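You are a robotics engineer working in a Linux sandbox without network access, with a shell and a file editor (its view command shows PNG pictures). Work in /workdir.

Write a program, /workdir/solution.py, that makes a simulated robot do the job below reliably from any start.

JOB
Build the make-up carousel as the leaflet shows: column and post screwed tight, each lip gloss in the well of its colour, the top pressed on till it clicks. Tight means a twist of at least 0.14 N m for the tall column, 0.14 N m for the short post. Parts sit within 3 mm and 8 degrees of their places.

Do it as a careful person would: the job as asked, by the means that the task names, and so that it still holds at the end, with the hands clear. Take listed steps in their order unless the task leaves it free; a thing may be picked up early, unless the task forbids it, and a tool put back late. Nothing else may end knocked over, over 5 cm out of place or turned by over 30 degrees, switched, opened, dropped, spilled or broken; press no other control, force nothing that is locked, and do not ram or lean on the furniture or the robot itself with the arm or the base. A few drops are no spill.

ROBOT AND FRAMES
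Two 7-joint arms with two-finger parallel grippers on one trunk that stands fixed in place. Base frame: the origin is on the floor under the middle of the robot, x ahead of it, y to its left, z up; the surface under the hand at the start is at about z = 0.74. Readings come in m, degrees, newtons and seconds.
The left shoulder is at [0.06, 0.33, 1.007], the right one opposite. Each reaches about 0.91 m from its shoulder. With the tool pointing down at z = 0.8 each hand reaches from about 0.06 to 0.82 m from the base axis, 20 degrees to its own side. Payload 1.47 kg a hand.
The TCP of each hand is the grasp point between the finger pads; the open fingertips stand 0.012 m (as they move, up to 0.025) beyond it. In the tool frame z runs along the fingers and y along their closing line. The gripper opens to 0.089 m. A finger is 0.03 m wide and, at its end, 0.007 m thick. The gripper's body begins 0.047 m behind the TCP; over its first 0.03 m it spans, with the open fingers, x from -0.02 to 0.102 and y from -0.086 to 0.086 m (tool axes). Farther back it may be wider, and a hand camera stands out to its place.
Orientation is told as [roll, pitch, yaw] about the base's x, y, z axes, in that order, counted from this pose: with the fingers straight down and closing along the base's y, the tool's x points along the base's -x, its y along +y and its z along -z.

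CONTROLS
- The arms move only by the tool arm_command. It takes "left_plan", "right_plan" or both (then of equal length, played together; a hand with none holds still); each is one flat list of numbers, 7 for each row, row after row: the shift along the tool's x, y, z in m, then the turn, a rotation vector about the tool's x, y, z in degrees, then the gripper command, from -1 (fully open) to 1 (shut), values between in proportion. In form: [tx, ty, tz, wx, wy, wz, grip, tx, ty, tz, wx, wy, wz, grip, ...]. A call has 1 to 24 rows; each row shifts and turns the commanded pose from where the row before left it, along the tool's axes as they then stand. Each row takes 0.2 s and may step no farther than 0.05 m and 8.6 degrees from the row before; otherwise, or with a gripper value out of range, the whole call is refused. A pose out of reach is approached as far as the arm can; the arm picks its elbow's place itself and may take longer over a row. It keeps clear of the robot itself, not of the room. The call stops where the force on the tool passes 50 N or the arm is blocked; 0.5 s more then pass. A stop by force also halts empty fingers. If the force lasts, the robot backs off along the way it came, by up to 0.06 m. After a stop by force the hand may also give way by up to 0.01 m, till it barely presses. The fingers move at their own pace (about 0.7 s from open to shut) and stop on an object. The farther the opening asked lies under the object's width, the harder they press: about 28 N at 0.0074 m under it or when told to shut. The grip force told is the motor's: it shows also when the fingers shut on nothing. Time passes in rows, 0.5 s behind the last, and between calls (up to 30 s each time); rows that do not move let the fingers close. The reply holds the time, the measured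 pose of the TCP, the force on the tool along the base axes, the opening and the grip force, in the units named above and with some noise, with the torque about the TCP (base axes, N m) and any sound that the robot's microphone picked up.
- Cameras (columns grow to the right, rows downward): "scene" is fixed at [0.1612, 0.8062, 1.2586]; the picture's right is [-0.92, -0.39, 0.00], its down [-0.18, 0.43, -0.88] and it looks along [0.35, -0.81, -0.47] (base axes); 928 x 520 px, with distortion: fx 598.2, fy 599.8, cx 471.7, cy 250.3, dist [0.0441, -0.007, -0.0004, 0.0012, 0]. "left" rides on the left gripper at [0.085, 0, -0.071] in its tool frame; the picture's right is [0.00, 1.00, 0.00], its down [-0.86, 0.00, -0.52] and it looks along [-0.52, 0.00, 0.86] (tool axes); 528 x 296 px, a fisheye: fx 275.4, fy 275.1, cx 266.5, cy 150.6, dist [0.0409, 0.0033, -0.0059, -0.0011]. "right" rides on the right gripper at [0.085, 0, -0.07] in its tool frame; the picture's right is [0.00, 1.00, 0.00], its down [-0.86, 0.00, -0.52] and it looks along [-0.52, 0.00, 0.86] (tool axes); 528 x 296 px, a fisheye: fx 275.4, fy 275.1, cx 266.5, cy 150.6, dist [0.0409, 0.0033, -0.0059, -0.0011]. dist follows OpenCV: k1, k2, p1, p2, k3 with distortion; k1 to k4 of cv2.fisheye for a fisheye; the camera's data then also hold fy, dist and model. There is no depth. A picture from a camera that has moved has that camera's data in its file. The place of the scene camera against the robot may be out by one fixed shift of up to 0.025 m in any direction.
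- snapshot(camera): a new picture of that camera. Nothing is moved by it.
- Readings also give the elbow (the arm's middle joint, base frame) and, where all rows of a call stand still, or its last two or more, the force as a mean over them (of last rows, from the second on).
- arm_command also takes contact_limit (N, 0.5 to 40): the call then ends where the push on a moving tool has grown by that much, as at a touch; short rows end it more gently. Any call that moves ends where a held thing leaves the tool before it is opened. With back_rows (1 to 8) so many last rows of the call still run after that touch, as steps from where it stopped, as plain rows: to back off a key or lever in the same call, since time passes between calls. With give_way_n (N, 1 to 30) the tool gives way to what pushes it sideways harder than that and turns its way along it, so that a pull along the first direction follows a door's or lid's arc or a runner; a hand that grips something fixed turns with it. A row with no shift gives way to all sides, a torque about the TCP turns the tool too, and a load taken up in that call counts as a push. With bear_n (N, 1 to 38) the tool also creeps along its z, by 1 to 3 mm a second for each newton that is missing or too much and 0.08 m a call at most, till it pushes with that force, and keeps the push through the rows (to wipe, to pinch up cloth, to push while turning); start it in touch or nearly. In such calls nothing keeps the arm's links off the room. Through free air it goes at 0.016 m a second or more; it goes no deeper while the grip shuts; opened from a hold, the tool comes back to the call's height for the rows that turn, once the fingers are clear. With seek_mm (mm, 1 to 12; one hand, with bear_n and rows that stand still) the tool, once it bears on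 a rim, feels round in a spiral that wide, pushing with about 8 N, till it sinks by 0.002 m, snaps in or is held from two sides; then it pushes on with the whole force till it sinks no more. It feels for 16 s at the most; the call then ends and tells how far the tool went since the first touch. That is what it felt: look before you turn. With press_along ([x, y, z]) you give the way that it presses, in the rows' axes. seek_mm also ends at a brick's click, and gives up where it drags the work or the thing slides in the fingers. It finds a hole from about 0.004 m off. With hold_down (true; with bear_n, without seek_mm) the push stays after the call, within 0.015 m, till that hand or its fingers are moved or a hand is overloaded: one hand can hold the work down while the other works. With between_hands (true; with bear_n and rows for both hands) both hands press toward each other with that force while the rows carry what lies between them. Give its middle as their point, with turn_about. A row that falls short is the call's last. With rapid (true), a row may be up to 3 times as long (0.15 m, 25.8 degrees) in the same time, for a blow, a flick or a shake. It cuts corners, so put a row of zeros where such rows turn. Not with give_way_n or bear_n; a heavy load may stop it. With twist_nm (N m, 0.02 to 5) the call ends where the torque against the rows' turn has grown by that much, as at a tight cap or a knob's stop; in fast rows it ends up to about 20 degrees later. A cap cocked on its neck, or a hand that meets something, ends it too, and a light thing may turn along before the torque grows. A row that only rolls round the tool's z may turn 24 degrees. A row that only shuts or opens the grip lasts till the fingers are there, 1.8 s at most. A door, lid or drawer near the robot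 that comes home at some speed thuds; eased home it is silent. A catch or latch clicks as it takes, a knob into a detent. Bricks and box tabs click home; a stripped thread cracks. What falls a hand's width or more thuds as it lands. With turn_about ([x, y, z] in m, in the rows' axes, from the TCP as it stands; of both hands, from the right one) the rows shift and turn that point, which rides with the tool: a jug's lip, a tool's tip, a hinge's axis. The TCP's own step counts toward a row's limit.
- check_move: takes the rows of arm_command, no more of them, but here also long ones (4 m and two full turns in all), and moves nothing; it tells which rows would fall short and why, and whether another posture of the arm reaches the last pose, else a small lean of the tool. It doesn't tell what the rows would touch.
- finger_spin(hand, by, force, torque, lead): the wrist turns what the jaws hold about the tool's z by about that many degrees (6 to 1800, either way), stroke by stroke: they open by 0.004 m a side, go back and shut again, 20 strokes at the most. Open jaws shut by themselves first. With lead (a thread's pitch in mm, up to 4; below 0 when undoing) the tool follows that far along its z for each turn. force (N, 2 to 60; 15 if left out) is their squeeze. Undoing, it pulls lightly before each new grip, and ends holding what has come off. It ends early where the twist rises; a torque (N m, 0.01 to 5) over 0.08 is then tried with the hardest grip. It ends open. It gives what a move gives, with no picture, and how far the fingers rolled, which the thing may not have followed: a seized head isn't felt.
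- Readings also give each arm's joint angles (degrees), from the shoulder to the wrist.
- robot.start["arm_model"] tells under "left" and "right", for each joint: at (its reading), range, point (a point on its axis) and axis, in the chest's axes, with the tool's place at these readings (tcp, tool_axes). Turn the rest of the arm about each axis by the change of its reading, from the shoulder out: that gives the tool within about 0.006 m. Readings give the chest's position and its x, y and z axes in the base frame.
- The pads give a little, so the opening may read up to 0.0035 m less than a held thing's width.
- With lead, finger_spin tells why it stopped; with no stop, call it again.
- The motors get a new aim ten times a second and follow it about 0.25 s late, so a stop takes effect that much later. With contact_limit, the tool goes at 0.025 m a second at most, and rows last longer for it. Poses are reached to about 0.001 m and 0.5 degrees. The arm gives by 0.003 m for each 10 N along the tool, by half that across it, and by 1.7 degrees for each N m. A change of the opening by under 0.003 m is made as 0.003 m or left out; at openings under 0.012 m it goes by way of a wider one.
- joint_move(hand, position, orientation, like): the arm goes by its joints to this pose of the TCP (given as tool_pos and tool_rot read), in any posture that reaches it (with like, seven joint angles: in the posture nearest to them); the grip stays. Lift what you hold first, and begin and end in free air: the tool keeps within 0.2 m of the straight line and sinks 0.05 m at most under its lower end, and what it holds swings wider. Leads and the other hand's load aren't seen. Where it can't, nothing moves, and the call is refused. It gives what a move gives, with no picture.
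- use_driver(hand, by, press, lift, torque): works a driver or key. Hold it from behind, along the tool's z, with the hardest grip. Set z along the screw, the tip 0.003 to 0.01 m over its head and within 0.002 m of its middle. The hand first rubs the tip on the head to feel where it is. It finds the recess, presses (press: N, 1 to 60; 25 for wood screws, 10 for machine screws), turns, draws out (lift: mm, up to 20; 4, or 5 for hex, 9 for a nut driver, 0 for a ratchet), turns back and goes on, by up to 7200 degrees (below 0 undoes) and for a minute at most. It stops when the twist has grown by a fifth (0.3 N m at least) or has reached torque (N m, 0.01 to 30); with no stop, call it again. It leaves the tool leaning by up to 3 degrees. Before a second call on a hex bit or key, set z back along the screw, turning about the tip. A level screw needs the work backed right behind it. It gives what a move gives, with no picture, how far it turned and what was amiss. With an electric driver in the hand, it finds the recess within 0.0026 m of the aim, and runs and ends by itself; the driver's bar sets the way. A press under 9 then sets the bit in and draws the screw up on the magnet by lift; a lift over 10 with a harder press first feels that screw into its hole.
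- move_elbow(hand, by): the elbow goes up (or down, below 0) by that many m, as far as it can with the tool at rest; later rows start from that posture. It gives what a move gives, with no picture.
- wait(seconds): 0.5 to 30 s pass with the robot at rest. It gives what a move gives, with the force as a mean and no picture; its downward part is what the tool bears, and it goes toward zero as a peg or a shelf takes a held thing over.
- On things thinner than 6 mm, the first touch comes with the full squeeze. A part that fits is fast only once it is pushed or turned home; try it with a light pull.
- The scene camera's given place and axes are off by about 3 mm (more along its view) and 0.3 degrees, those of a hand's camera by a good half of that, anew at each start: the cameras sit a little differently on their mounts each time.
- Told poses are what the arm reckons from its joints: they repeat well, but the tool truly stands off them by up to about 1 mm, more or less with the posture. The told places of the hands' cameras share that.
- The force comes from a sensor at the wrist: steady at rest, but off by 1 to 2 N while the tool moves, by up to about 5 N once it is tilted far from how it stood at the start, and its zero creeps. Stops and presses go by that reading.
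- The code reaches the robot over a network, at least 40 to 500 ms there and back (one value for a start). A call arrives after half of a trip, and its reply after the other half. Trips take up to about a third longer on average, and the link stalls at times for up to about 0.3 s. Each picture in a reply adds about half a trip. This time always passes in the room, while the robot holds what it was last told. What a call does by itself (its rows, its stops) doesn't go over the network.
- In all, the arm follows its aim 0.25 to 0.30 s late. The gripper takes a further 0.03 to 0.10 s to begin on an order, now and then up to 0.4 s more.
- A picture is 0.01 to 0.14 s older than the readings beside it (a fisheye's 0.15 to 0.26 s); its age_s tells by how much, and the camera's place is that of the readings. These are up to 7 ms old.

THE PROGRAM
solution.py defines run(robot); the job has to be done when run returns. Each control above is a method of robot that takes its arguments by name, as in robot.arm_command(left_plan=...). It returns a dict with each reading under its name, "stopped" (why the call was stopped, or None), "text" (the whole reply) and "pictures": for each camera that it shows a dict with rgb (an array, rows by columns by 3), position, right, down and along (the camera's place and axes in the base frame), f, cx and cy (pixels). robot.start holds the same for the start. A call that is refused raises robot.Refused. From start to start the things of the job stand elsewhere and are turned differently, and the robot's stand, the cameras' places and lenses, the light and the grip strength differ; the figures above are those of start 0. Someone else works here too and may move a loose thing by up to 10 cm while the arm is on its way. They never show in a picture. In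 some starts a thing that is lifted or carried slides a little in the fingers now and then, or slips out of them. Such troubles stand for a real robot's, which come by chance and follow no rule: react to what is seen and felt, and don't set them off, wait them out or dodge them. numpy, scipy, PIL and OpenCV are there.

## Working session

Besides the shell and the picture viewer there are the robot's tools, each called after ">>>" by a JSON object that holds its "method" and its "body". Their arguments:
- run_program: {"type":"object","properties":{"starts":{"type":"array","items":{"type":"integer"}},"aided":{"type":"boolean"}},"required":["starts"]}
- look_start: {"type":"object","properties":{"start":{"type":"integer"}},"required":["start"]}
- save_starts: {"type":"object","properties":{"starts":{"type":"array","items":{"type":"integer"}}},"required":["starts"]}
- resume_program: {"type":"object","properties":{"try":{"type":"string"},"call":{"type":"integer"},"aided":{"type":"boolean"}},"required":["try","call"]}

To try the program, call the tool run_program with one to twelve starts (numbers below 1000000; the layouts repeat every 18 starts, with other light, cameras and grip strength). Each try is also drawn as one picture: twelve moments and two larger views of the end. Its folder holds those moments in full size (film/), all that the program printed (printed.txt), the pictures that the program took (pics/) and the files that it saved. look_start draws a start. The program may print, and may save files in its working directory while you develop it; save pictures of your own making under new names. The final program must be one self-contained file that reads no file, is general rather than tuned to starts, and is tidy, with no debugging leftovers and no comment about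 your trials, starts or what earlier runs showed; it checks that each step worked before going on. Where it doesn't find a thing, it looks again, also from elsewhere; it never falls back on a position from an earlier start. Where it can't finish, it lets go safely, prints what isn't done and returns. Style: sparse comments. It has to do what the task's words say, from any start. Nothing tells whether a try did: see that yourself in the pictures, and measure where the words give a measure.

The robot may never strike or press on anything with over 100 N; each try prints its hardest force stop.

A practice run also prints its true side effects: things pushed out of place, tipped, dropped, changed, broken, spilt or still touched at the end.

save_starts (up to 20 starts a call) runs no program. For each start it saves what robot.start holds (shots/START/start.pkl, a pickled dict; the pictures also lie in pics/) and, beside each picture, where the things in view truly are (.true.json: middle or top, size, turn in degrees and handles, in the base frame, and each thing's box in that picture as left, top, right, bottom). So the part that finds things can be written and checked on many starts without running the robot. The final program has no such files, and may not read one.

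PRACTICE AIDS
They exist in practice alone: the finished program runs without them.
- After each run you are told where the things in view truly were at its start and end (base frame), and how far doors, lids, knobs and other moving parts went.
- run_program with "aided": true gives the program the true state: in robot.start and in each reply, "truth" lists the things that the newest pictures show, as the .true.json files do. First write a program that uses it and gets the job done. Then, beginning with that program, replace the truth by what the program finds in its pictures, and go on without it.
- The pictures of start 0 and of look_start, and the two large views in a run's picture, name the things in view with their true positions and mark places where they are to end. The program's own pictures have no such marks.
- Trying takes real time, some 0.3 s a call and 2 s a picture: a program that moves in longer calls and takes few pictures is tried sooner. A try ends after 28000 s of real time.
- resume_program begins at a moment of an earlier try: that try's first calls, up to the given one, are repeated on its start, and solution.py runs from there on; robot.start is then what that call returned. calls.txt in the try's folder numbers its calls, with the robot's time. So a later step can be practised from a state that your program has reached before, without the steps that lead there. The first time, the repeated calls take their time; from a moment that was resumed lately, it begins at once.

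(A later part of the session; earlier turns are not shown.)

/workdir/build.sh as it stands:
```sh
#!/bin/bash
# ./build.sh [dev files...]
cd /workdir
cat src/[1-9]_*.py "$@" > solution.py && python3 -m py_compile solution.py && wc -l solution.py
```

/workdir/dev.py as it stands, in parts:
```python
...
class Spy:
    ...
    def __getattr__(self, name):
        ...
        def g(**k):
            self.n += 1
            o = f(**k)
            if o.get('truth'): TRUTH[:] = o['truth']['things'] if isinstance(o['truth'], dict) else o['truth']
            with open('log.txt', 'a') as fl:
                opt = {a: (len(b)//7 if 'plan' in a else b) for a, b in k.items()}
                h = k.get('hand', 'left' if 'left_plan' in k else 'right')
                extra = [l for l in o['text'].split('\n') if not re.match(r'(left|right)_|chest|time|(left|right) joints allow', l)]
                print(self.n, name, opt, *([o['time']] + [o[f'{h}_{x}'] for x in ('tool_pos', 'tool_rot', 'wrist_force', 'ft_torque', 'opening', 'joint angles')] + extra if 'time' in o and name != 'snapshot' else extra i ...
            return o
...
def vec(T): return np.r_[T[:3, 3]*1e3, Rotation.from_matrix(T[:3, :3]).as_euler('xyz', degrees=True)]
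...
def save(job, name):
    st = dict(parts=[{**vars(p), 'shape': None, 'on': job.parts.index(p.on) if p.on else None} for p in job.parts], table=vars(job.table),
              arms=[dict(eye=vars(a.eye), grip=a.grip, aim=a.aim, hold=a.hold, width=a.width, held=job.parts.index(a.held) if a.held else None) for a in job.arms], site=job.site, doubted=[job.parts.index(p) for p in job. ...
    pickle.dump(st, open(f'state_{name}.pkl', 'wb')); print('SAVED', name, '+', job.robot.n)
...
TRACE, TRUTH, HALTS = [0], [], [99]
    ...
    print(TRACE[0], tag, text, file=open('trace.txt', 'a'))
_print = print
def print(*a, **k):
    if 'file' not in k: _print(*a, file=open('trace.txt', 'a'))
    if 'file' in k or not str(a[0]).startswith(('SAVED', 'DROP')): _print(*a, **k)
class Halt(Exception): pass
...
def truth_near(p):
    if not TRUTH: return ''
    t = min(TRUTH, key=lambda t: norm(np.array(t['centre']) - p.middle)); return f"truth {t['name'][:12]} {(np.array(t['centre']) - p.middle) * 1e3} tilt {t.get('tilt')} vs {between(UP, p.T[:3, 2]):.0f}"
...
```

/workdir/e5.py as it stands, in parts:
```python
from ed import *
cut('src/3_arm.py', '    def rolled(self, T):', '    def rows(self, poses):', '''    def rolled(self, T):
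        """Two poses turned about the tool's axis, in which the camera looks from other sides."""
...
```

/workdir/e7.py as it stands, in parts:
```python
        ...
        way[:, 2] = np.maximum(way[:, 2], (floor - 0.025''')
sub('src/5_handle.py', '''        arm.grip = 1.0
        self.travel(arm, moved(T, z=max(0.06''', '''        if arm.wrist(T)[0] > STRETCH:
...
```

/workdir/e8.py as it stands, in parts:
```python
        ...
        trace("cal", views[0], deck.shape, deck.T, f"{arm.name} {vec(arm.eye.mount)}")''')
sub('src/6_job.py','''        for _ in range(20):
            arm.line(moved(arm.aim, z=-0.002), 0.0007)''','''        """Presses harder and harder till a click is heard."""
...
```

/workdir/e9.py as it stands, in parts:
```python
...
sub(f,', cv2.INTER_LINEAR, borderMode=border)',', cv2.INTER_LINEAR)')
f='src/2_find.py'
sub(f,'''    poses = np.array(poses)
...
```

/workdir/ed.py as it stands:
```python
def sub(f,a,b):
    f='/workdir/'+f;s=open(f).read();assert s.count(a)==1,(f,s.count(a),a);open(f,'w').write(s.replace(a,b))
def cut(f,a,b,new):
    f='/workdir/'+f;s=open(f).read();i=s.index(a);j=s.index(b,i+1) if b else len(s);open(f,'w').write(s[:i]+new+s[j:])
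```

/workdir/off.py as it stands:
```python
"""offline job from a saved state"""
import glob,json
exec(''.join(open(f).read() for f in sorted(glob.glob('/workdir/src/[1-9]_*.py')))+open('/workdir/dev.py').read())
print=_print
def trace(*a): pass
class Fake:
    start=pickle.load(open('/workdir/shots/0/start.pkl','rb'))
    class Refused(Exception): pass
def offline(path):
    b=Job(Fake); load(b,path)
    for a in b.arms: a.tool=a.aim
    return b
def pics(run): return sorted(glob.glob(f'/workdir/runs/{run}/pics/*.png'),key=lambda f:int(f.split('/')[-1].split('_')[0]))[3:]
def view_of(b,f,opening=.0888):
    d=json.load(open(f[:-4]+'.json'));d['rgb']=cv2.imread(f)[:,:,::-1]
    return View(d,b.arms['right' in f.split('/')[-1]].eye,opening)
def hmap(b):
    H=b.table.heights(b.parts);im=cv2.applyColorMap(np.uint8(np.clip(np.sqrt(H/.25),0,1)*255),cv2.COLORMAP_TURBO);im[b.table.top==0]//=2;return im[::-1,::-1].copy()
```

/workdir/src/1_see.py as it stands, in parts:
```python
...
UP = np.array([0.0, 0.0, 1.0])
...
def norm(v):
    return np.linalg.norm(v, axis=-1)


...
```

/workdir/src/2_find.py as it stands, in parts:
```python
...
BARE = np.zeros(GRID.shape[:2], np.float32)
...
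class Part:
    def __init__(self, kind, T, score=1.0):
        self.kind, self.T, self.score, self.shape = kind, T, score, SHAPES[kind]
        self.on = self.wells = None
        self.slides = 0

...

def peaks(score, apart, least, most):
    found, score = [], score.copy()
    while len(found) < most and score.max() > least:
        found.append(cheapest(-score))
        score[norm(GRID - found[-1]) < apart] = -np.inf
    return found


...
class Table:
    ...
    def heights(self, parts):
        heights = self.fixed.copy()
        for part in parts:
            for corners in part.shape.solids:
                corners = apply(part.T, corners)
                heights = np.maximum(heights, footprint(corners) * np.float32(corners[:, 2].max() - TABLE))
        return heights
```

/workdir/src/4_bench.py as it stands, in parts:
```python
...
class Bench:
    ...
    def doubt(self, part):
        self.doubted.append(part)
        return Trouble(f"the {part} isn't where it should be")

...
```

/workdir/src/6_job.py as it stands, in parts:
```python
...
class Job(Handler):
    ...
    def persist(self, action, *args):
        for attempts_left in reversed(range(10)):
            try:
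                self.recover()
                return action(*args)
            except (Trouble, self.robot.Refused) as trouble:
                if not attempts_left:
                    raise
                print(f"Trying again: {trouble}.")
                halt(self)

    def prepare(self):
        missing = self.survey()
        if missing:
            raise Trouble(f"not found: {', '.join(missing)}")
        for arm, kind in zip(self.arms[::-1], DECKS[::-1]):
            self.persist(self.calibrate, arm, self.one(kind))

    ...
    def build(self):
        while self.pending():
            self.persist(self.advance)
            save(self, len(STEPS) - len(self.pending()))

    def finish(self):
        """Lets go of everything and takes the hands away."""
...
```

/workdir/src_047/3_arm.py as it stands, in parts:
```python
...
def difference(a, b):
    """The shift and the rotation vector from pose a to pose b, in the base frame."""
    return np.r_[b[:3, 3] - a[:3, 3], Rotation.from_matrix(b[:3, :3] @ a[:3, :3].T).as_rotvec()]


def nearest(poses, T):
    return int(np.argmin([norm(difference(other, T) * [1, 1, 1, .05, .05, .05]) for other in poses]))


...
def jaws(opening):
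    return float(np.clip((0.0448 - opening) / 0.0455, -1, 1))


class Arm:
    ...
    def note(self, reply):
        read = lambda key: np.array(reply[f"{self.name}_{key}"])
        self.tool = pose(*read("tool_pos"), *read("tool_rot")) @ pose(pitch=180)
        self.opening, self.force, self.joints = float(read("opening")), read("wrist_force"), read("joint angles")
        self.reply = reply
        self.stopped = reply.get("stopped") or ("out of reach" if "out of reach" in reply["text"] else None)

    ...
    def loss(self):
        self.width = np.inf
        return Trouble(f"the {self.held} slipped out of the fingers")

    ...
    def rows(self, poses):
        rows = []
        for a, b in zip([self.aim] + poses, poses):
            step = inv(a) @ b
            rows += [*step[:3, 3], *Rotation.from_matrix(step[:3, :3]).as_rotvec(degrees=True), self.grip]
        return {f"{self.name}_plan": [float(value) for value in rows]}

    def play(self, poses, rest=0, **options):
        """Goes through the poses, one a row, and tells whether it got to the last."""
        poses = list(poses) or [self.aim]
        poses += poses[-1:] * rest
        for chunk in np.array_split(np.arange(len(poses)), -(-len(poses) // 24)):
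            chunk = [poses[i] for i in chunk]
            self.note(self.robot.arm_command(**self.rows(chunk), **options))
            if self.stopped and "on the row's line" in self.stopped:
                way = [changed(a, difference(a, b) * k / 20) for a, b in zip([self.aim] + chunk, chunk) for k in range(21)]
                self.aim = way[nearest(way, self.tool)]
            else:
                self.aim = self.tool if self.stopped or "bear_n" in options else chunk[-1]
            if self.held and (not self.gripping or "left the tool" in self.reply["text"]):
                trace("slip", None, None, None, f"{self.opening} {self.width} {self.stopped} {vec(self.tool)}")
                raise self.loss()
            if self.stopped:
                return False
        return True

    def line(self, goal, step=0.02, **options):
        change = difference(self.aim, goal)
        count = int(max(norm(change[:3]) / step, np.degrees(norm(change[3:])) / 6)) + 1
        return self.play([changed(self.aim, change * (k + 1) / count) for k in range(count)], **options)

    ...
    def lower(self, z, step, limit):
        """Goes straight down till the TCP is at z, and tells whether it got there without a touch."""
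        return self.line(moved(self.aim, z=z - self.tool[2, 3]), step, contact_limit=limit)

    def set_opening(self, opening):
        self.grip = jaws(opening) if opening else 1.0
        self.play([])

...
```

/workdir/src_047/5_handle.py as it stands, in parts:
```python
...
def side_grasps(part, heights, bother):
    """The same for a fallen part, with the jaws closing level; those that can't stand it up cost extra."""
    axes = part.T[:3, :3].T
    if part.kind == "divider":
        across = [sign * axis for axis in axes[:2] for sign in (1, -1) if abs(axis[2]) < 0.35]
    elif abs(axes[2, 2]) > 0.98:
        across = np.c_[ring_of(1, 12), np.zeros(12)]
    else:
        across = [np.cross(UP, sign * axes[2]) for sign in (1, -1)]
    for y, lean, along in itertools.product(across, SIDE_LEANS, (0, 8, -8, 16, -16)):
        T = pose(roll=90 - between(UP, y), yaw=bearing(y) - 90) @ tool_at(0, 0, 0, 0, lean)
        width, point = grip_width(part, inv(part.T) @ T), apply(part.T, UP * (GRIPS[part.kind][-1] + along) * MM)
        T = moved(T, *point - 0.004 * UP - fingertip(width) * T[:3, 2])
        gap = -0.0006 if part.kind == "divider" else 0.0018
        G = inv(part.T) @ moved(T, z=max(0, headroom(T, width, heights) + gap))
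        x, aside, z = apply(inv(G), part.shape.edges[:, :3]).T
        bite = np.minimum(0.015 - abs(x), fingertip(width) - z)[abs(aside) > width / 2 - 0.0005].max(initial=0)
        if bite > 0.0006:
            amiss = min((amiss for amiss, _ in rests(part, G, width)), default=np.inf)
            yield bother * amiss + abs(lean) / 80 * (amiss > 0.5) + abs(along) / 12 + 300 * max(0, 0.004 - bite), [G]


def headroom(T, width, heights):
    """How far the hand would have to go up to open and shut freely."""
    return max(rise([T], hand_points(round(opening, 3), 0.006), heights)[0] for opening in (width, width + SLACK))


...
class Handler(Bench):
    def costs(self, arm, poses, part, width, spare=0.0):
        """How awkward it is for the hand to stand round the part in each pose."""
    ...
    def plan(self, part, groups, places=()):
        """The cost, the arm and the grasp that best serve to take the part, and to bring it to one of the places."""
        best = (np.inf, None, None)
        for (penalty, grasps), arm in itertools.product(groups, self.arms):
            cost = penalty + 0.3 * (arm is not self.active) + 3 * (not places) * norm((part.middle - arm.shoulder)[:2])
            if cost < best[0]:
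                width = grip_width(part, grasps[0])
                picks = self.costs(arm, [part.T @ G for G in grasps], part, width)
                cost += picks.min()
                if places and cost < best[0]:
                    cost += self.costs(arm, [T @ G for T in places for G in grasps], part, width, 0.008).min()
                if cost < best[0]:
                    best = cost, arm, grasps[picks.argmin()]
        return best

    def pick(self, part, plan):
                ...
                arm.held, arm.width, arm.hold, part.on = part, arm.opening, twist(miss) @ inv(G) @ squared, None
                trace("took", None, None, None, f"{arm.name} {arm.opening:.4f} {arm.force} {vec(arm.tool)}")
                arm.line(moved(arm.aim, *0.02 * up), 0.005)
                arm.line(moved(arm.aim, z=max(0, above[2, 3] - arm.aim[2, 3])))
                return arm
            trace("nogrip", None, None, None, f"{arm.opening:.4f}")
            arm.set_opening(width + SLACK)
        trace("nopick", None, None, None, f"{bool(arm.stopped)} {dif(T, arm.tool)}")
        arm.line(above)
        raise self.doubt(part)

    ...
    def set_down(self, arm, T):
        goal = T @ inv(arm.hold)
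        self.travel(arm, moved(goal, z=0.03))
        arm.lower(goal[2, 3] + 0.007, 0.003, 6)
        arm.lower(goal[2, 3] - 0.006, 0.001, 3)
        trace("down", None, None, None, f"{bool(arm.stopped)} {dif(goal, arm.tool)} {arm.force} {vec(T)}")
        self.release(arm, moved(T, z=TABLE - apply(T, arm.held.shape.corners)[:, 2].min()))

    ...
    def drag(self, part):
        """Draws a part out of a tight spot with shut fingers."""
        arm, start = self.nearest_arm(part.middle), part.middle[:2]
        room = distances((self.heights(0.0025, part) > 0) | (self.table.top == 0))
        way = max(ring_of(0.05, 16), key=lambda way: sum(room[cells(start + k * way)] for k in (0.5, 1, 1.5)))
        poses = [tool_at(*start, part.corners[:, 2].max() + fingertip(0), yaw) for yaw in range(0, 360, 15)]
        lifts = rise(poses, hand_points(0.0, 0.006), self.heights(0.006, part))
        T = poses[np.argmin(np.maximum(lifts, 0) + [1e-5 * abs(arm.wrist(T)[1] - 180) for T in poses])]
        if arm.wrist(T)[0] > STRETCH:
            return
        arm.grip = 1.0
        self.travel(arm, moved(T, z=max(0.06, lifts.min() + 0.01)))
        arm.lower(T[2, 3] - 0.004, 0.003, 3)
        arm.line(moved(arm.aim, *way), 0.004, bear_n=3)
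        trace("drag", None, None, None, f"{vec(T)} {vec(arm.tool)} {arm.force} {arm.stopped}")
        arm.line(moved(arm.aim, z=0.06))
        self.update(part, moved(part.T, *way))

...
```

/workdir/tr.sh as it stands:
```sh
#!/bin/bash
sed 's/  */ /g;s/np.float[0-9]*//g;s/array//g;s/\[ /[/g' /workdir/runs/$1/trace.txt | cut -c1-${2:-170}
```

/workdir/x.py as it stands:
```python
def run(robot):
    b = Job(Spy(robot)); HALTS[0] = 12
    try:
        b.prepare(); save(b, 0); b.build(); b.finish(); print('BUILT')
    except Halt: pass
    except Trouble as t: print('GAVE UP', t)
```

```bash
cd /workdir && sed -n '183,191p;201,206p;216,221p;231,246p;270,276p;286,291p' runs/048_start102/log.txt | sed 's/arm_command //;s/left_plan/L/' | cut -c1-330
```

```text
183 {'L': 22} 503.6 [0.512, 0.2022, 0.8247] [-0.1, -0.2, 142.0] [0.5, 0.8, 0.5] [-0.12, 0.06, 0.03] 0.0888 [43.0, 13.7, -27.5, 127.3, 9.4, 41.0, -29.0]
184 snapshot {'camera': 'left'}
185 {'L': 5} 505.6 [0.5174, 0.1982, 0.8247] [-0.1, -0.2, 142.0] [0.4, 0.9, 0.6] [-0.15, 0.04, 0.02] 0.0888 [42.8, 14.8, -27.1, 125.8, 9.9, 41.5, -29.0]
186 snapshot {'camera': 'left'}
187 {'L': 3} 507.4 [0.5169, 0.1992, 0.8249] [-0.1, -0.2, 142.0] [0.6, 0.7, 0.5] [-0.13, 0.08, 0.03] 0.066 [42.7, 14.7, -27.2, 126.0, 9.8, 41.5, -29.1]
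188 {'L': 13, 'contact_limit': 5} 510.7 [0.5163, 0.1993, 0.7639] [-0.1, -0.2, 142.0] [0.4, 0.7, 0.4] [-0.12, 0.06, 0.03] 0.066 [39.5, 22.9, -23.0, 127.0, 15.9, 32.9, -33.3]
189 {'L': 1} 512.0 [0.5172, 0.1986, 0.766] [-0.1, -0.1, 142.0] [0.3, 0.7, 5.0] [-0.17, 0.1, 0.02] 0.0428 [39.5, 22.6, -23.1, 126.9, 15.8, 33.2, -33.3]
190 {'L': 1} 513.6 [0.5171, 0.1986, 0.7661] [-0.1, -0.2, 142.0] [0.6, 0.9, 0.4] [-0.14, 0.09, 0.02] 0.066 [39.6, 22.6, -23.1, 126.8, 15.7, 33.4, -33.1]
191 {'L': 4} 515.1 [0.5165, 0.1993, 0.8249] [-0.1, -0.2, 142.0] [0.3, 0.9, 0.3] [-0.15, 0.05, 0.02] 0.066 [41.6, 14.5, -26.0, 126.0, 9.3, 41.4, -28.7]
201 snapshot {'camera': 'left'}
202 {'L': 3} 542.7 [0.518, 0.1998, 0.825] [0.1, 0.2, 142.1] [0.4, 1.0, 0.6] [-0.16, 0.06, 0.02] 0.066 [22.8, 13.2, -7.1, 126.2, 2.8, 40.7, -24.1]
203 {'L': 13, 'contact_limit': 5} 546.0 [0.5184, 0.1987, 0.7636] [0.2, 0.1, 142.1] [0.5, 1.1, 0.7] [-0.17, 0.06, 0.03] 0.066 [21.9, 21.3, -5.8, 127.1, 4.4, 31.7, -25.2]
204 {'L': 1} 547.4 [0.5196, 0.1984, 0.766] [0.1, 0.2, 141.6] [0.1, 1.0, 4.6] [-0.13, 0.09, 0.02] 0.0428 [21.9, 21.1, -5.8, 126.9, 4.2, 31.9, -25.6]
205 {'L': 1} 549.1 [0.5196, 0.1984, 0.7662] [0.1, 0.1, 141.6] [0.5, 1.1, 0.7] [-0.17, 0.06, 0.02] 0.066 [21.9, 21.1, -5.8, 126.8, 4.2, 32.2, -25.6]
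206 {'L': 4} 550.6 [0.5177, 0.2002, 0.8248] [0.1, 0.1, 141.6] [0.6, 1.1, 0.6] [-0.16, 0.1, 0.03] 0.066 [22.1, 13.2, -6.4, 126.2, 2.5, 40.7, -24.4]
216 snapshot {'camera': 'left'}
217 {'L': 3} 578.1 [0.5186, 0.1981, 0.8243] [0.0, -0.1, 142.0] [0.5, 1.1, 0.6] [-0.18, 0.07, 0.02] 0.066 [13.7, 13.4, 2.4, 125.8, -0.9, 40.9, -21.3]
218 {'L': 13, 'contact_limit': 5} 581.4 [0.518, 0.1986, 0.7641] [0.0, -0.1, 142.0] [0.7, 0.9, 0.6] [-0.15, 0.1, 0.02] 0.066 [13.8, 21.1, 2.2, 127.1, -1.6, 31.9, -20.8]
219 {'L': 1} 582.7 [0.5189, 0.1979, 0.7661] [0.0, 0.0, 142.0] [0.6, 1.0, 4.0] [-0.19, 0.11, 0.01] 0.0428 [13.8, 21.0, 2.2, 126.9, -1.5, 32.1, -20.8]
220 {'L': 1} 584.1 [0.5176, 0.1982, 0.764] [0.0, 0.0, 142.0] [0.6, 0.9, 0.6] [-0.16, 0.07, 0.02] 0.066 [13.8, 21.1, 2.2, 127.3, -1.6, 31.6, -20.8]
221 {'L': 4} 585.6 [0.5176, 0.1983, 0.8245] [0.0, 0.0, 142.0] [0.5, 1.1, 0.4] [-0.16, 0.08, 0.01] 0.066 [13.4, 13.2, 2.7, 126.1, -1.0, 40.7, -21.2]
231 snapshot {'camera': 'left'}
232 {'L': 3} 613.2 [0.5175, 0.1983, 0.8244] [0.0, -0.1, 141.5] [0.7, 1.1, 0.7] [-0.18, 0.1, 0.03] 0.066 [4.0, 13.5, 12.3, 126.0, -4.4, 40.9, -19.2]
233 {'L': 13, 'contact_limit': 5} 616.6 [0.5183, 0.1982, 0.7629] [0.0, -0.1, 141.5] [0.5, 0.8, 0.6] [-0.13, 0.07, 0.03] 0.066 [5.1, 21.7, 10.7, 126.9, -7.5, 32.1, -17.0]
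234 {'L': 1} 617.7 [0.5188, 0.1974, 0.7634] [0.0, -0.1, 141.5] [0.6, 1.0, 0.6] [-0.15, 0.09, 0.03] 0.0428 [5.2, 21.8, 10.7, 126.7, -7.6, 32.1, -16.9]
235 {'L': 1} 619.0 [0.5188, 0.1974, 0.7634] [0.0, -0.1, 141.5] [0.7, 1.0, 0.6] [-0.16, 0.1, 0.03] 0.066 [5.2, 21.8, 10.7, 126.7, -7.6, 32.1, -16.9]
236 {'L': 4} 620.6 [0.5167, 0.1976, 0.825] [0.0, -0.1, 141.5] [0.7, 1.0, 0.4] [-0.17, 0.11, 0.03] 0.066 [4.0, 13.4, 12.4, 126.1, -4.4, 41.0, -19.1]
237 {'L': 17} 624.8 [0.512, 0.2023, 0.9105] [-0.2, -0.1, 44.5] [0.6, 0.9, 0.7] [-0.16, 0.09, 0.02] 0.0888 [-4.1, 3.8, 20.2, 122.5, -1.7, 53.7, -118.5]
238 snapshot {'camera': 'left'}
239 {'L': 20} 629.9 [0.5123, 0.202, 0.9101] [-0.1, 0.0, 164.3] [0.7, 0.9, 0.8] [-0.15, 0.1, 0.02] 0.0888 [0.5, 3.9, 15.6, 122.3, -1.5, 53.9, 1.2]
240 snapshot {'camera': 'left'}
241 {'L': 20} 634.9 [0.5119, 0.2023, 0.91] [-0.3, 0.1, -75.6] [0.7, 0.9, 0.8] [-0.14, 0.1, 0.03] 0.0888 [4.9, 4.0, 11.0, 122.1, -0.9, 54.3, 120.8]
242 snapshot {'camera': 'left'}
243 {'L': 19} 642.5 [0.5339, 0.1378, 0.8271] [0.0, 0.0, 165.1] [0.7, 1.0, 0.7] [-0.17, 0.1, 0.03] 0.0 [1.2, 19.9, 21.9, 117.6, -10.5, 44.3, 14.6]
244 {'L': 22, 'contact_limit': 3} 646.0 [0.5344, 0.1383, 0.7935] [0.0, 0.0, 165.1] [1.8, 2.1, 1.4] [-0.13, 0.09, 0.03] 0.0 [0.3, 24.2, 22.5, 118.3, -14.2, 40.1, 17.1] stopped in row 14 (left hand): the force on the tool changed by as much as was asked; the commanded pose now lies on the row's line, as far along as the tool got
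245 {'L': 13, 'bear_n': 3} 649.4 [0.5529, 0.184, 0.7844] [0.0, 0.0, 165.2] [0.6, 1.0, 0.8] [-0.17, 0.08, 0.02] 0.0 [-3.7, 25.5, 20.8, 117.9, -14.1, 39.0, 11.5]
246 {'L': 4} 650.9 [0.5525, 0.1836, 0.8444] [0.0, 0.0, 165.1] [0.6, 0.8, 0.6] [-0.13, 0.09, 0.02] 0.0 [-5.2, 18.5, 23.0, 116.4, -9.8, 46.9, 8.6]
270 snapshot {'camera': 'left'}
271 {'L': 20} 727.5 [0.5535, 0.1841, 0.9097] [0.1, 0.2, -76.7] [0.8, 0.9, 0.9] [-0.15, 0.11, 0.02] 0.0888 [-8.7, 13.1, 26.9, 112.0, -7.3, 56.5, 125.1]
272 snapshot {'camera': 'left'}
273 {'L': 19} 735.4 [0.5341, 0.1376, 0.8263] [-0.1, 0.0, 164.8] [0.8, 1.0, 1.1] [-0.16, 0.11, 0.02] 0.0 [-16.9, 24.4, 41.5, 117.0, -22.4, 46.4, 22.6]
274 {'L': 22, 'contact_limit': 3} 740.7 [0.5352, 0.1379, 0.7668] [-0.1, 0.0, 164.9] [1.2, 1.0, 1.4] [-0.15, 0.13, 0.02] 0.0 [-12.4, 31.6, 35.6, 117.5, -28.8, 39.6, 26.8] stopped in row 22 (left hand): the force on the tool changed by as much as was asked; the commanded pose now lies on the row's line, as far along as the tool go
275 {'L': 13, 'bear_n': 3} 744.1 [0.5539, 0.1847, 0.7668] [-0.1, 0.0, 164.9] [0.2, 1.3, 3.6] [-0.11, 0.17, 0.01] 0.0 [-16.9, 31.6, 34.6, 117.0, -28.0, 39.6, 20.7]
276 {'L': 3} 745.4 [0.5532, 0.1843, 0.8261] [-0.1, 0.1, 164.9] [0.8, 0.8, 0.7] [-0.13, 0.12, 0.01] 0.0 [-20.2, 24.2, 39.1, 116.6, -21.1, 46.2, 16.2]
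286 snapshot {'camera': 'left'}
287 {'L': 3} 773.4 [0.5459, 0.1809, 0.8246] [0.1, 0.0, 140.5] [1.1, 0.9, 1.0] [-0.15, 0.15, 0.01] 0.066 [-29.4, 27.4, 49.6, 117.4, -28.2, 47.6, -2.8]
288 {'L': 13, 'contact_limit': 5} 776.7 [0.5468, 0.1827, 0.7628] [0.1, 0.0, 140.5] [0.9, 1.0, 1.2] [-0.17, 0.12, 0.02] 0.066 [-24.0, 34.4, 42.2, 117.8, -35.3, 41.0, 1.5]
289 {'L': 1} 777.8 [0.5482, 0.1816, 0.766] [0.1, 0.2, 140.4] [0.5, 0.6, 6.9] [-0.16, 0.17, 0.01] 0.0428 [-24.1, 34.2, 42.5, 117.6, -35.0, 41.2, 1.3]
290 {'L': 1} 779.4 [0.548, 0.1817, 0.7661] [0.1, 0.0, 140.5] [0.9, 0.9, 1.0] [-0.16, 0.12, 0.01] 0.066 [-24.0, 34.3, 42.5, 117.4, -34.9, 41.5, 1.3]
291 {'L': 4} 780.9 [0.5466, 0.1816, 0.8242] [0.1, 0.0, 140.5] [0.8, 0.9, 1.1] [-0.14, 0.1, 0.02] 0.066 [-28.3, 27.0, 48.3, 117.3, -27.3, 47.4, -3.5]
```

```bash
cd /workdir && ls runs/048_start102/pics | grep png | tail -42 | tr '\n' ' '; for r in runs/041_start*; do ./tr.sh $(basename $r) 160 | grep -A1 "0\.05[0-9][0-9] \[" | head -4; done; for r in runs/04[356]_start*; do ./tr.sh $(basename $r) 160 | grep "took.*0\.05[0-9][0-9] \[\|nogrip\|drag"; done; sed -n 75,200p dev.py | grep -n "^def \|^class "; cat res.sh multi.py
```

```text
170_right.png 172_right.png 180_right.png 204_left.png 206_left.png 215_left.png 217_left.png 219_left.png 222_left.png 224_left.png 231_left.png 233_left.png 235_left.png 238_left.png 240_left.png 247_left.png 249_left.png 251_left.png 254_left.png 256_left.png 263_left.png 265_left.png 267_left.png 270_left.png 272_left.png 279_left.png 281_left.png 283_left.png 290_left.png 292_left.png 294_left.png 301_left.png 303_left.png 305_left.png 312_left.png 314_left.png 316_left.png 322_left.png 324_left.png 327_left.png 329_left.png 331_left.png 6 took left 0.0542 [0.4 -0.2 2.9] [559.3 82.1 765.4 -179.8 16.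 -0. ]
7 gauge divider 0.82 0.1 true [1.5 -0.9 -0.5] 0.0542
--
16 took left 0.0542 [0.3 -0.8 4.7] [456. 70.8 766.6 -180. 38.1 -139.6]
80 drag [572.8 413.9 788.4 180. 0. 15. ] [572.7 364.2 803.6 -179.9 0.3 15.1] [-0.5 -0.3 -0.2] None
13 nogrip 0.0000
169 drag [472.2 -530.5 788.6 180. 0. -30. ] [472.8 -579.8 783.4 179.7 0. -29.9] [0.4 0.5 2.4] None
9 nogrip 0.0000
13 nogrip 0.0000
4:def inhand(b, arm, tag):
8:def drop(b, part, xy, h=.06, speed=.03, lean=0):
16:def loose(b, kind, k=0):
18:def truth_near(p):
21:def dropon(b, kind, spots, at=None):
48:def standtest(b, n=10):
71:def flattest(b):
82:class Clumsy(Job):
102:def clumsy(robot, steps, halts=12):
110:def collect(robot):
#!/bin/bash
# res.sh RUN STATE HALTS : build a dev solution that resumes from a saved state; prints the call number
n=$(grep "SAVED $2 +" /workdir/runs/$1/trace.txt | tail -1 | awk '{print $4}')
cat > /workdir/x.py <<EOT
def run(robot):
    b = Job(Spy(robot, $n)); HALTS[0] = ${3:-1}; load(b, '$1/state_$2.pkl')
    try:
        ${4:-b.build()}
        b.finish(); print('BUILT')
    except Halt: pass
    except Trouble as t: print('GAVE UP', t)
EOT
/workdir/build.sh dev.py x.py; echo call $n; wc -l /workdir/runs/$1/calls.txt
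"""multi.py 'RUN:STATE:code' ... : dev build that resumes from whichever saved state matches"""
import sys,subprocess
rows=[]
for a in sys.argv[1:]:
    run,state,code=a.split(':',2)
    n=[l.split()[3] for l in open(f'/workdir/runs/{run}/trace.txt') if l.startswith(f'SAVED {state} +')][-1]
    rows.append((run,state,int(n),code)); print(run,state,'call',n)
open('/workdir/x.py','w').write(f'''
def run(robot):
    for name, state, n, code in {rows!r}:
        arms = pickle.load(open(f'/workdir/runs/{{name}}/state_{{state}}.pkl', 'rb'))['arms']
        if all(norm(a['aim'][:3, 3] - robot.start[h + '_tool_pos']) < .004 for a, h in zip(arms, ('left', 'right'))): break
    else: raise Exception('no state matches')
    b = Job(Spy(robot, n)); HALTS[0] = 9; load(b, f'{{name}}/state_{{state}}.pkl')
    try: exec(code, globals(), dict(b=b))
    except Halt: pass
    except Trouble as t: print('GAVE UP', t)
''')
subprocess.run(['/workdir/build.sh','dev.py','x.py'])
```

```bash
cd /workdir && for r in runs/04[3568]_start*; do ./tr.sh $(basename $r) 140 | grep " nopick\| early\| lead\| blocked\| drag" | sed "s/^/$(basename $r) /"; done | grep -v 048_start102; python3 - <<'E'
import glob,re,numpy as np,collections
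d=[]
for f in glob.glob('runs/04[3568]_start*/trace.txt'):
    for l in open(f):
        if ' down ' in l: d.append((round(float(re.findall(r'-?\d+\.\d*',l)[2]),1),f[5:17],l.split()[0]))
print(len(d),sorted(d)[:3],sorted(d)[-16:])
E
cat > t15.py <<'E'
exec(open('off.py').read())
b=offline('048_start102/state_trouble48.pkl'); p=b.doubted[0]; print(vec(p.T))
H=b.heights(0.0,p)
for pen,(G,) in side_grasps(p,H,0):
    T=p.T@G
    print('%.2f'%pen,vec(T),'lowest %.1f'%(-1e3*headroom(T,.055,BARE)), [round(float(b.costs(a,[T],p,.055)[0]),1) for a in b.arms]) if abs(T[2,2])>.95 else 0
E
python3 t15.py
```

```text
043_start27 97 nopick False [1.3 -0.2 -2.5 -0.2 -0. -0.2]
043_start27 102 nopick False [-0.1 -0.6 -2.7 -0.1 0.1 -0.3]
043_start29 80 drag [572.8 413.9 788.4 180. 0. 15. ] [572.7 364.2 803.6 -179.9 0.3 15.1] [-0.5 -0.3 -0.2] None
045_start31 14 nopick False [0.4 0.2 -0.3 0. -0.1 0.2]
045_start32 169 drag [472.2 -530.5 788.6 180. 0. -30. ] [472.8 -579.8 783.4 179.7 0. -29.9] [0.4 0.5 2.4] None
045_start38 10 nopick False [0.9 -0.1 -0.3 -0. -0.1 0.1]
045_start39 14 nopick False [0.6 -1.1 -0.1 -0.1 -0.2 0.2]
048_start104 164 drag [470.4 -530.9 788.6 180. 0. -30. ] [505. -565.7 783.1 180. 0. -29.9] [0.5 -0.6 1.7] None
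132 [(-7.4, '045_start32/', '70'), (-0.6, '045_start37/', '182'), (-0.5, '043_start29/', '201')] [(0.7, '046_start45/', '166'), (0.7, '048_start109', '179'), (0.8, '043_start29/', '88'), (0.8, '045_start34/', '189'), (1.0, '046_start43/', '182'), (1.1, '043_start30/', '71'), (1.1, '046_start41/', '173'), (1.2, '048_start100', '7'), (3.8, '046_start40/', '186'), (3.8, '048_start110', '165'), (4.3, '045_start38/', '257'), (5.7, '046_start43/', '207'), (7.0, '048_start110', '217'), (8.9, '048_start108', '235'), (14.9, '046_start40/', '42'), (21.7, '043_start29/', '75')]
[494.5 216.9 741.5  90.    0.   51.9]
1.02 [ 517.3  199.   763.9 -180.     0.   141.9] lowest 2.4 [0.8, 0.7]
1.69 [ 523.6  194.   763.9 -180.     0.   141.9] lowest 2.4 [1.3, 1.2]
1.69 [ 511.   203.9  763.9 -180.     0.   141.9] lowest 2.4 [0.7, 0.7]
2.35 [ 529.9  189.1  763.9 -180.     0.   141.9] lowest 2.4 [1.3, 1.2]
1.59 [ 504.7  208.8  761.3 -180.     0.   141.9] lowest -0.2 [inf, inf]
0.56 [ 512.6  202.6  764.2 -180.    16.   141.9] lowest -0.6 [2.0, 0.7]
1.23 [ 518.9  197.7  764.2 -180.    16.   141.9] lowest -0.6 [2.5, 1.2]
1.23 [ 506.3  207.6  764.2 -180.    16.   141.9] lowest -0.6 [2.0, 0.7]
2.02 [ 525.2  192.8  764.6 -180.    16.   141.9] lowest -0.2 [inf, inf]
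1.90 [ 500.1  212.5  764.2 -180.    16.   141.9] lowest -0.6 [inf, 0.5]
1.02 [517.3 199.  763.9 180.    0.  -38.1] lowest 2.4 [0.2, 0.8]
1.69 [523.6 194.  763.9 180.    0.  -38.1] lowest 2.4 [0.7, 1.3]
1.69 [511.  203.9 763.9 180.    0.  -38.1] lowest 2.4 [0.2, 0.8]
2.35 [529.9 189.1 763.9 180.    0.  -38.1] lowest 2.4 [0.7, 1.3]
1.59 [504.7 208.8 761.3 180.    0.  -38.1] lowest -0.2 [inf, inf]
0.56 [512.6 202.6 764.2 180.  -16.  -38.1] lowest -0.6 [1.2, 0.8]
1.23 [518.9 197.7 764.2 180.  -16.  -38.1] lowest -0.6 [1.7, 1.3]
1.23 [506.3 207.6 764.2 180.  -16.  -38.1] lowest -0.6 [1.2, 0.8]
2.02 [525.2 192.8 764.6 180.  -16.  -38.1] lowest -0.2 [inf, inf]
1.90 [500.1 212.5 764.2 180.  -16.  -38.1] lowest -0.6 [inf, 0.6]
```

```bash
cd /workdir && cat > e10.py <<'E'
from ed import *
sub('src/3_arm.py','''    def set_opening(self''','''    def touch_down(self, z):
        """Goes down to a light touch, which is due with the TCP at about z."""
        self.lower(z + 0.007, 0.003, 6)
        self.lower(z - 0.006, 0.001, 3)

    def set_opening(self''')
f='src/5_handle.py'
sub(f,'''        arm.lower(goal[2, 3] + 0.007, 0.003, 6)
        arm.lower(goal[2, 3] - 0.006, 0.001, 3)
''','''        arm.touch_down(goal[2, 3])
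''')
sub(f,'''        arm.lower(T[2, 3] - 0.004, 0.003, 3)
''','''        arm.touch_down(T[2, 3])
''')
sub(f,'''        gap = -0.0006 if part.kind == "divider" else 0.0018
''','''        gap, least_bite = (-0.0006, 0.0017) if part.kind == "divider" else (0.0018, 0.0006)
''')
sub(f,'if bite > 0.0006:','if bite > least_bite:')
sub(f,'''                picks = self.costs(arm, [part.T @ G for G in grasps], part, width)
''','''                poses = [part.T @ G for G in grasps]
                repeats = [sum(apart(T, miss) < 0.007 for miss in part.misses) for T in poses]
                picks = self.costs(arm, poses, part, width) + 1.5 * np.array(repeats)
''')
sub(f,'''        arm.line(above)
        raise self.doubt(part)''','''        part.misses.append(T)
        arm.line(above)
        raise self.doubt(part)''')
sub('src/2_find.py','self.slides = 0','self.slides, self.misses = 0, []')
sub('src/3_arm.py','''def nearest(poses, T):
    return int(np.argmin([norm(difference(other, T) * [1, 1, 1, .05, .05, .05]) for other in poses]))
''','''def apart(a, b):
    return norm(difference(a, b) * [1, 1, 1, .05, .05, .05])


def nearest(poses, T):
    return int(np.argmin([apart(other, T) for other in poses]))
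''')
sub('src/2_find.py','def peaks(score, apart, least, most):','def peaks(score, spacing, least, most):')
sub('src/2_find.py','found[-1]) < apart]','found[-1]) < spacing]')
sub('src/6_job.py','reversed(range(10))','reversed(range(14))')
E
python3 e10.py; python3 t15.py | head -5; sed -n '155,184p' dev.py; for r in runs/0[34]*_start*; do [ -f $r/trace.txt ] && ./tr.sh $(basename $r) 230 | grep -B1 " slip .*left the tool" | sed 's/the held thing left the tool; the commanded pose is now the measured one//;s/stopped in//' | tr '\n' ' ' | sed "s/^./$(basename $r) &/;s/.$/&\n/"; done | cut -c1-260 | grep -v "^04[012]\|^03[0-46-8]"
```

```text
[494.5 216.9 741.5  90.    0.   51.9]
1.59 [ 504.7  208.8  761.3 -180.     0.   141.9] lowest -0.2 [inf, inf]
0.56 [ 512.6  202.6  764.2 -180.    16.   141.9] lowest -0.6 [2.0, 0.7]
1.23 [ 518.9  197.7  764.2 -180.    16.   141.9] lowest -0.6 [2.5, 1.2]
1.23 [ 506.3  207.6  764.2 -180.    16.   141.9] lowest -0.6 [2.0, 0.7]
        b.persist(b.install, *STEPS[b.done]); b.done += 1; save(b, b.done); print('IN', truth_near(p))
class Clumsy(Job):
    """drops things near the end of the carry to the carousel"""
    drops = {}
    def travel(self, arm, goal):
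        if arm.held and self.done in self.drops and arm.held.kind == STEPS[self.done][0] and self.every('foot') and norm(goal[:2, 3] - self.site) < .2 and goal[2, 3] > TABLE + .1 and sys._getframe(1).f_code.co_name in ('install', 'hover'):
            d = self.drops.pop(self.done)
            for other in self.arms:
                if other is not arm and norm((other.aim - self.parking(other))[:3, 3]) > 0.01: self.drive(other, self.parking(other))
            self.active = arm
            way = sum(self.route(arm, goal), [])
            k = max(1, min(i for i, T in enumerate(way) if norm((T - goal)[:2, 3]) <= d + 1e-6))
            if k > 8: arm.play(way[:k - 8])
            poses = way[max(0, k - 8):k + 2]
            plan = arm.rows(poses); rows = np.array(list(plan.values())[0]).reshape(-1, 7); rows[min(8, k):, 6] = jaws(arm.width + .008)
            arm.note(self.robot.arm_command(**{list(plan)[0]: rows.ravel().tolist()})); arm.aim = poses[-1]; arm.grip = rows[-1, 6]; arm.width = np.inf
            print('DROP', arm.held, 'd %.0f' % (d * 1e3), vec(arm.tool @ arm.hold))
            raise Trouble(f'dropped {arm.held}')
        return super().travel(arm, goal)
    def search(self, part):
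        super().search(part); print('DROP found', part, '%.2f' % part.score, vec(part.T), truth_near(part))
def clumsy(robot, steps, halts=12):
    b = Clumsy(Spy(robot)); HALTS[0] = halts
    rng = np.random.default_rng(int(abs(robot.start['left_tool_pos'][0] + robot.start['right_tool_pos'][1] * 7) * 1e5))
    b.drops = {k: rng.uniform(0, .13) for k in steps(rng)}
    try:
        b.prepare(); save(b, 0); b.build(); b.finish(); print('BUILT')
    except Halt: pass
    except Trouble as t: print('GAVE UP', t)
def collect(robot):
035_start10 11 took right 0.0244 [-1.2 -0.5 -0.1] [650.5 -226.9 768.1 -179.9 -52. 2.3] 12 slip 0.0 0.0244  row 2 (right hand):  [649.9 -227.2 825.6 -179.6 -51.9 2.2] -- 144 took right 0.0248 [0.1 0.2 0.2] [696.9 -185.9 772.6 179.5 0. 12.2] 145 slip 0.0 0.0248 
035_start11 11 took left 0.0152 [-0.8 -0.3 0.5] [608.8 66.2 788.3 -179.8 0. 0.2] 12 slip 0.0 0.0152  row 2 (left hand):  [608.7 66.2 845.1 180. 0. 0.2] -- 114 took left 0.0328 [-0.3 -0.5 -0.8] [756.6 78.8 766.2 -179.9 -8.3 -30.2] 115 slip 0.0 0.0328  row 18 (l
039_start18 6 took right 0.0337 [-0.2 -0.2 -0.4] [515.8 -83.6 764.8 -179.8 -0.1 104.8] 7 slip 0.0 0.0337  row 14 (right hand):  [386. 2.7 804.2 -179.9 0. -180. ] -- 27 took left 0.0281 [0.2 -0.2 -0.4] [480.8 120. 774.1 179.8 0.1 -169.8] 28 slip 0.0 0.0281  row
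043_start28 6 took right 0.0248 [-0.2 0.3 0.1] [448.1 -162.5 774.3 180. 38.1 -58.1] 7 slip 0.0 0.0248  row 10 (right hand):  [551.3 -184.8 854.3 167.8 -7.4 -73.6] 
045_start31 87 took left 0.0027 [-0.3 0.2 0.5] [486.5 289.4 789.5 -176.8 -0.1 90.4] 88 slip 0.0 0.0027  row 2 (left hand):  [488.1 290.3 830. -176.9 -0.1 90.4] -- 247 took right 0.0140 [0.4 0.6 0.5] [496.4 -552.6 781.3 179.9 -0.2 -45.2] 248 slip 0.0 0.014  row
045_start38 15 took right 0.0340 [-0.1 0.1 -0.3] [446.5 -151.9 765. 179.9 -0.1 -105. ] 16 slip 0.0 0.034  row 5 (right hand):  [644.6 -210.2 781.4 179.9 -0.1 -90.2] -- 241 took right 0.0141 [0.3 -0.5 0.1] [531.8 -580.2 781.9 179.8 0.1 -89.9] 242 slip 0.0 0.014
046_start43 234 took right 0.0180 [0.6 0.1 0.1] [732.6 -523.7 796.8 179.6 -8.1 6.3] 235 slip 0.0 0.018  row 14 (right hand):  [592.2 -226.9 900.3 -179.9 -7.8 -7.2] 
048_start102 42 took left 0.0027 [-0.5 1.1 0.7] [586. 369.8 790.1 177. 0.4 -90.4] 43 slip 0.0 0.0027  row 11 (left hand):  [525.4 163.7 890.9 178.5 0.5 -90.1] 
048_start108 26 took right 0.0279 [0. -0.3 1.7] [479.3 120. 773.3 180. 0.1 130.1] 27 slip 0.0 0.0279  row 4 (right hand):  [480.1 119.9 793.3 -179.9 0.1 130.1] 
```

```bash
cd /workdir && cat >> dev.py <<'E'
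def slippy(robot, chance, halts=40):
    """drops held things after a random stretch of the carry"""
    rng = np.random.default_rng(int(np.asarray(robot.start['pictures']['left']['rgb']).sum()))
    play0, search0 = Arm.play, Job.search
    def play(self, poses, rest=0, **opt):
        poses = list(poses)
        if self.held and getattr(self, 'tag', None) is not self.hold:
            self.tag, self.fuse = self.hold, rng.uniform(.02, .36) if rng.random() < chance(self.held.kind) / (1 + 2 * getattr(self.held, 'drops', 0)) else 9
        if self.held and poses and not opt and sys._getframe(2).f_code.co_name in ('pick', 'drive'):
            run = np.cumsum(norm(np.diff([T[:3, 3] for T in [self.aim] + poses], axis=0)))
            if run[-1] > self.fuse:
                k = int(np.argmax(run > self.fuse)); poses = (poses + poses[-1:])[:k + 2]; self.fuse = 9
                plan = self.rows(poses); rows = np.array(list(plan.values())[0]).reshape(-1, 7); rows[k:, 6] = jaws(self.width + .008)
                self.note(self.robot.arm_command(**{list(plan)[0]: rows.ravel().tolist()})); self.aim = self.tool if self.stopped else poses[-1]; self.grip = rows[-1, 6]
                self.held.drops = getattr(self.held, 'drops', 0) + 1
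                print('DROP', self.held, vec(self.tool @ self.hold), 'r %.0f' % (1e3 * norm(self.tool[:2, 3] - b.site)))
                raise self.loss()
            self.fuse -= run[-1]
        return play0(self, poses, rest, **opt)
    def search(self, part):
        search0(self, part); print('DROP found', part, vec(part.T), truth_near(part))
    Arm.play, Job.search = play, search
    b = Job(Spy(robot)); HALTS[0] = halts; MUTE.append('Trying')
    try:
        b.prepare(); save(b, 0); b.build(); b.finish(); print('BUILT')
    except Halt: pass
    except Trouble as t: print('GAVE UP', t)
    print('drops', sum(getattr(p, 'drops', 0) for p in b.parts), 'retries', halts - HALTS[0])
E
python3 - <<'E'
from ed import *
sub('dev.py',"startswith(('SAVED', 'DROP'))","startswith(tuple(MUTE))")
sub('dev.py',"_print = print\n","_print, MUTE = print, ['SAVED', 'DROP']\n")
E
cat > x.py <<'E'
def run(robot): slippy(robot, lambda kind: .35 if kind == 'divider' else .17)
E
./build.sh dev.py x.py
```

```text
1876 solution.py
```

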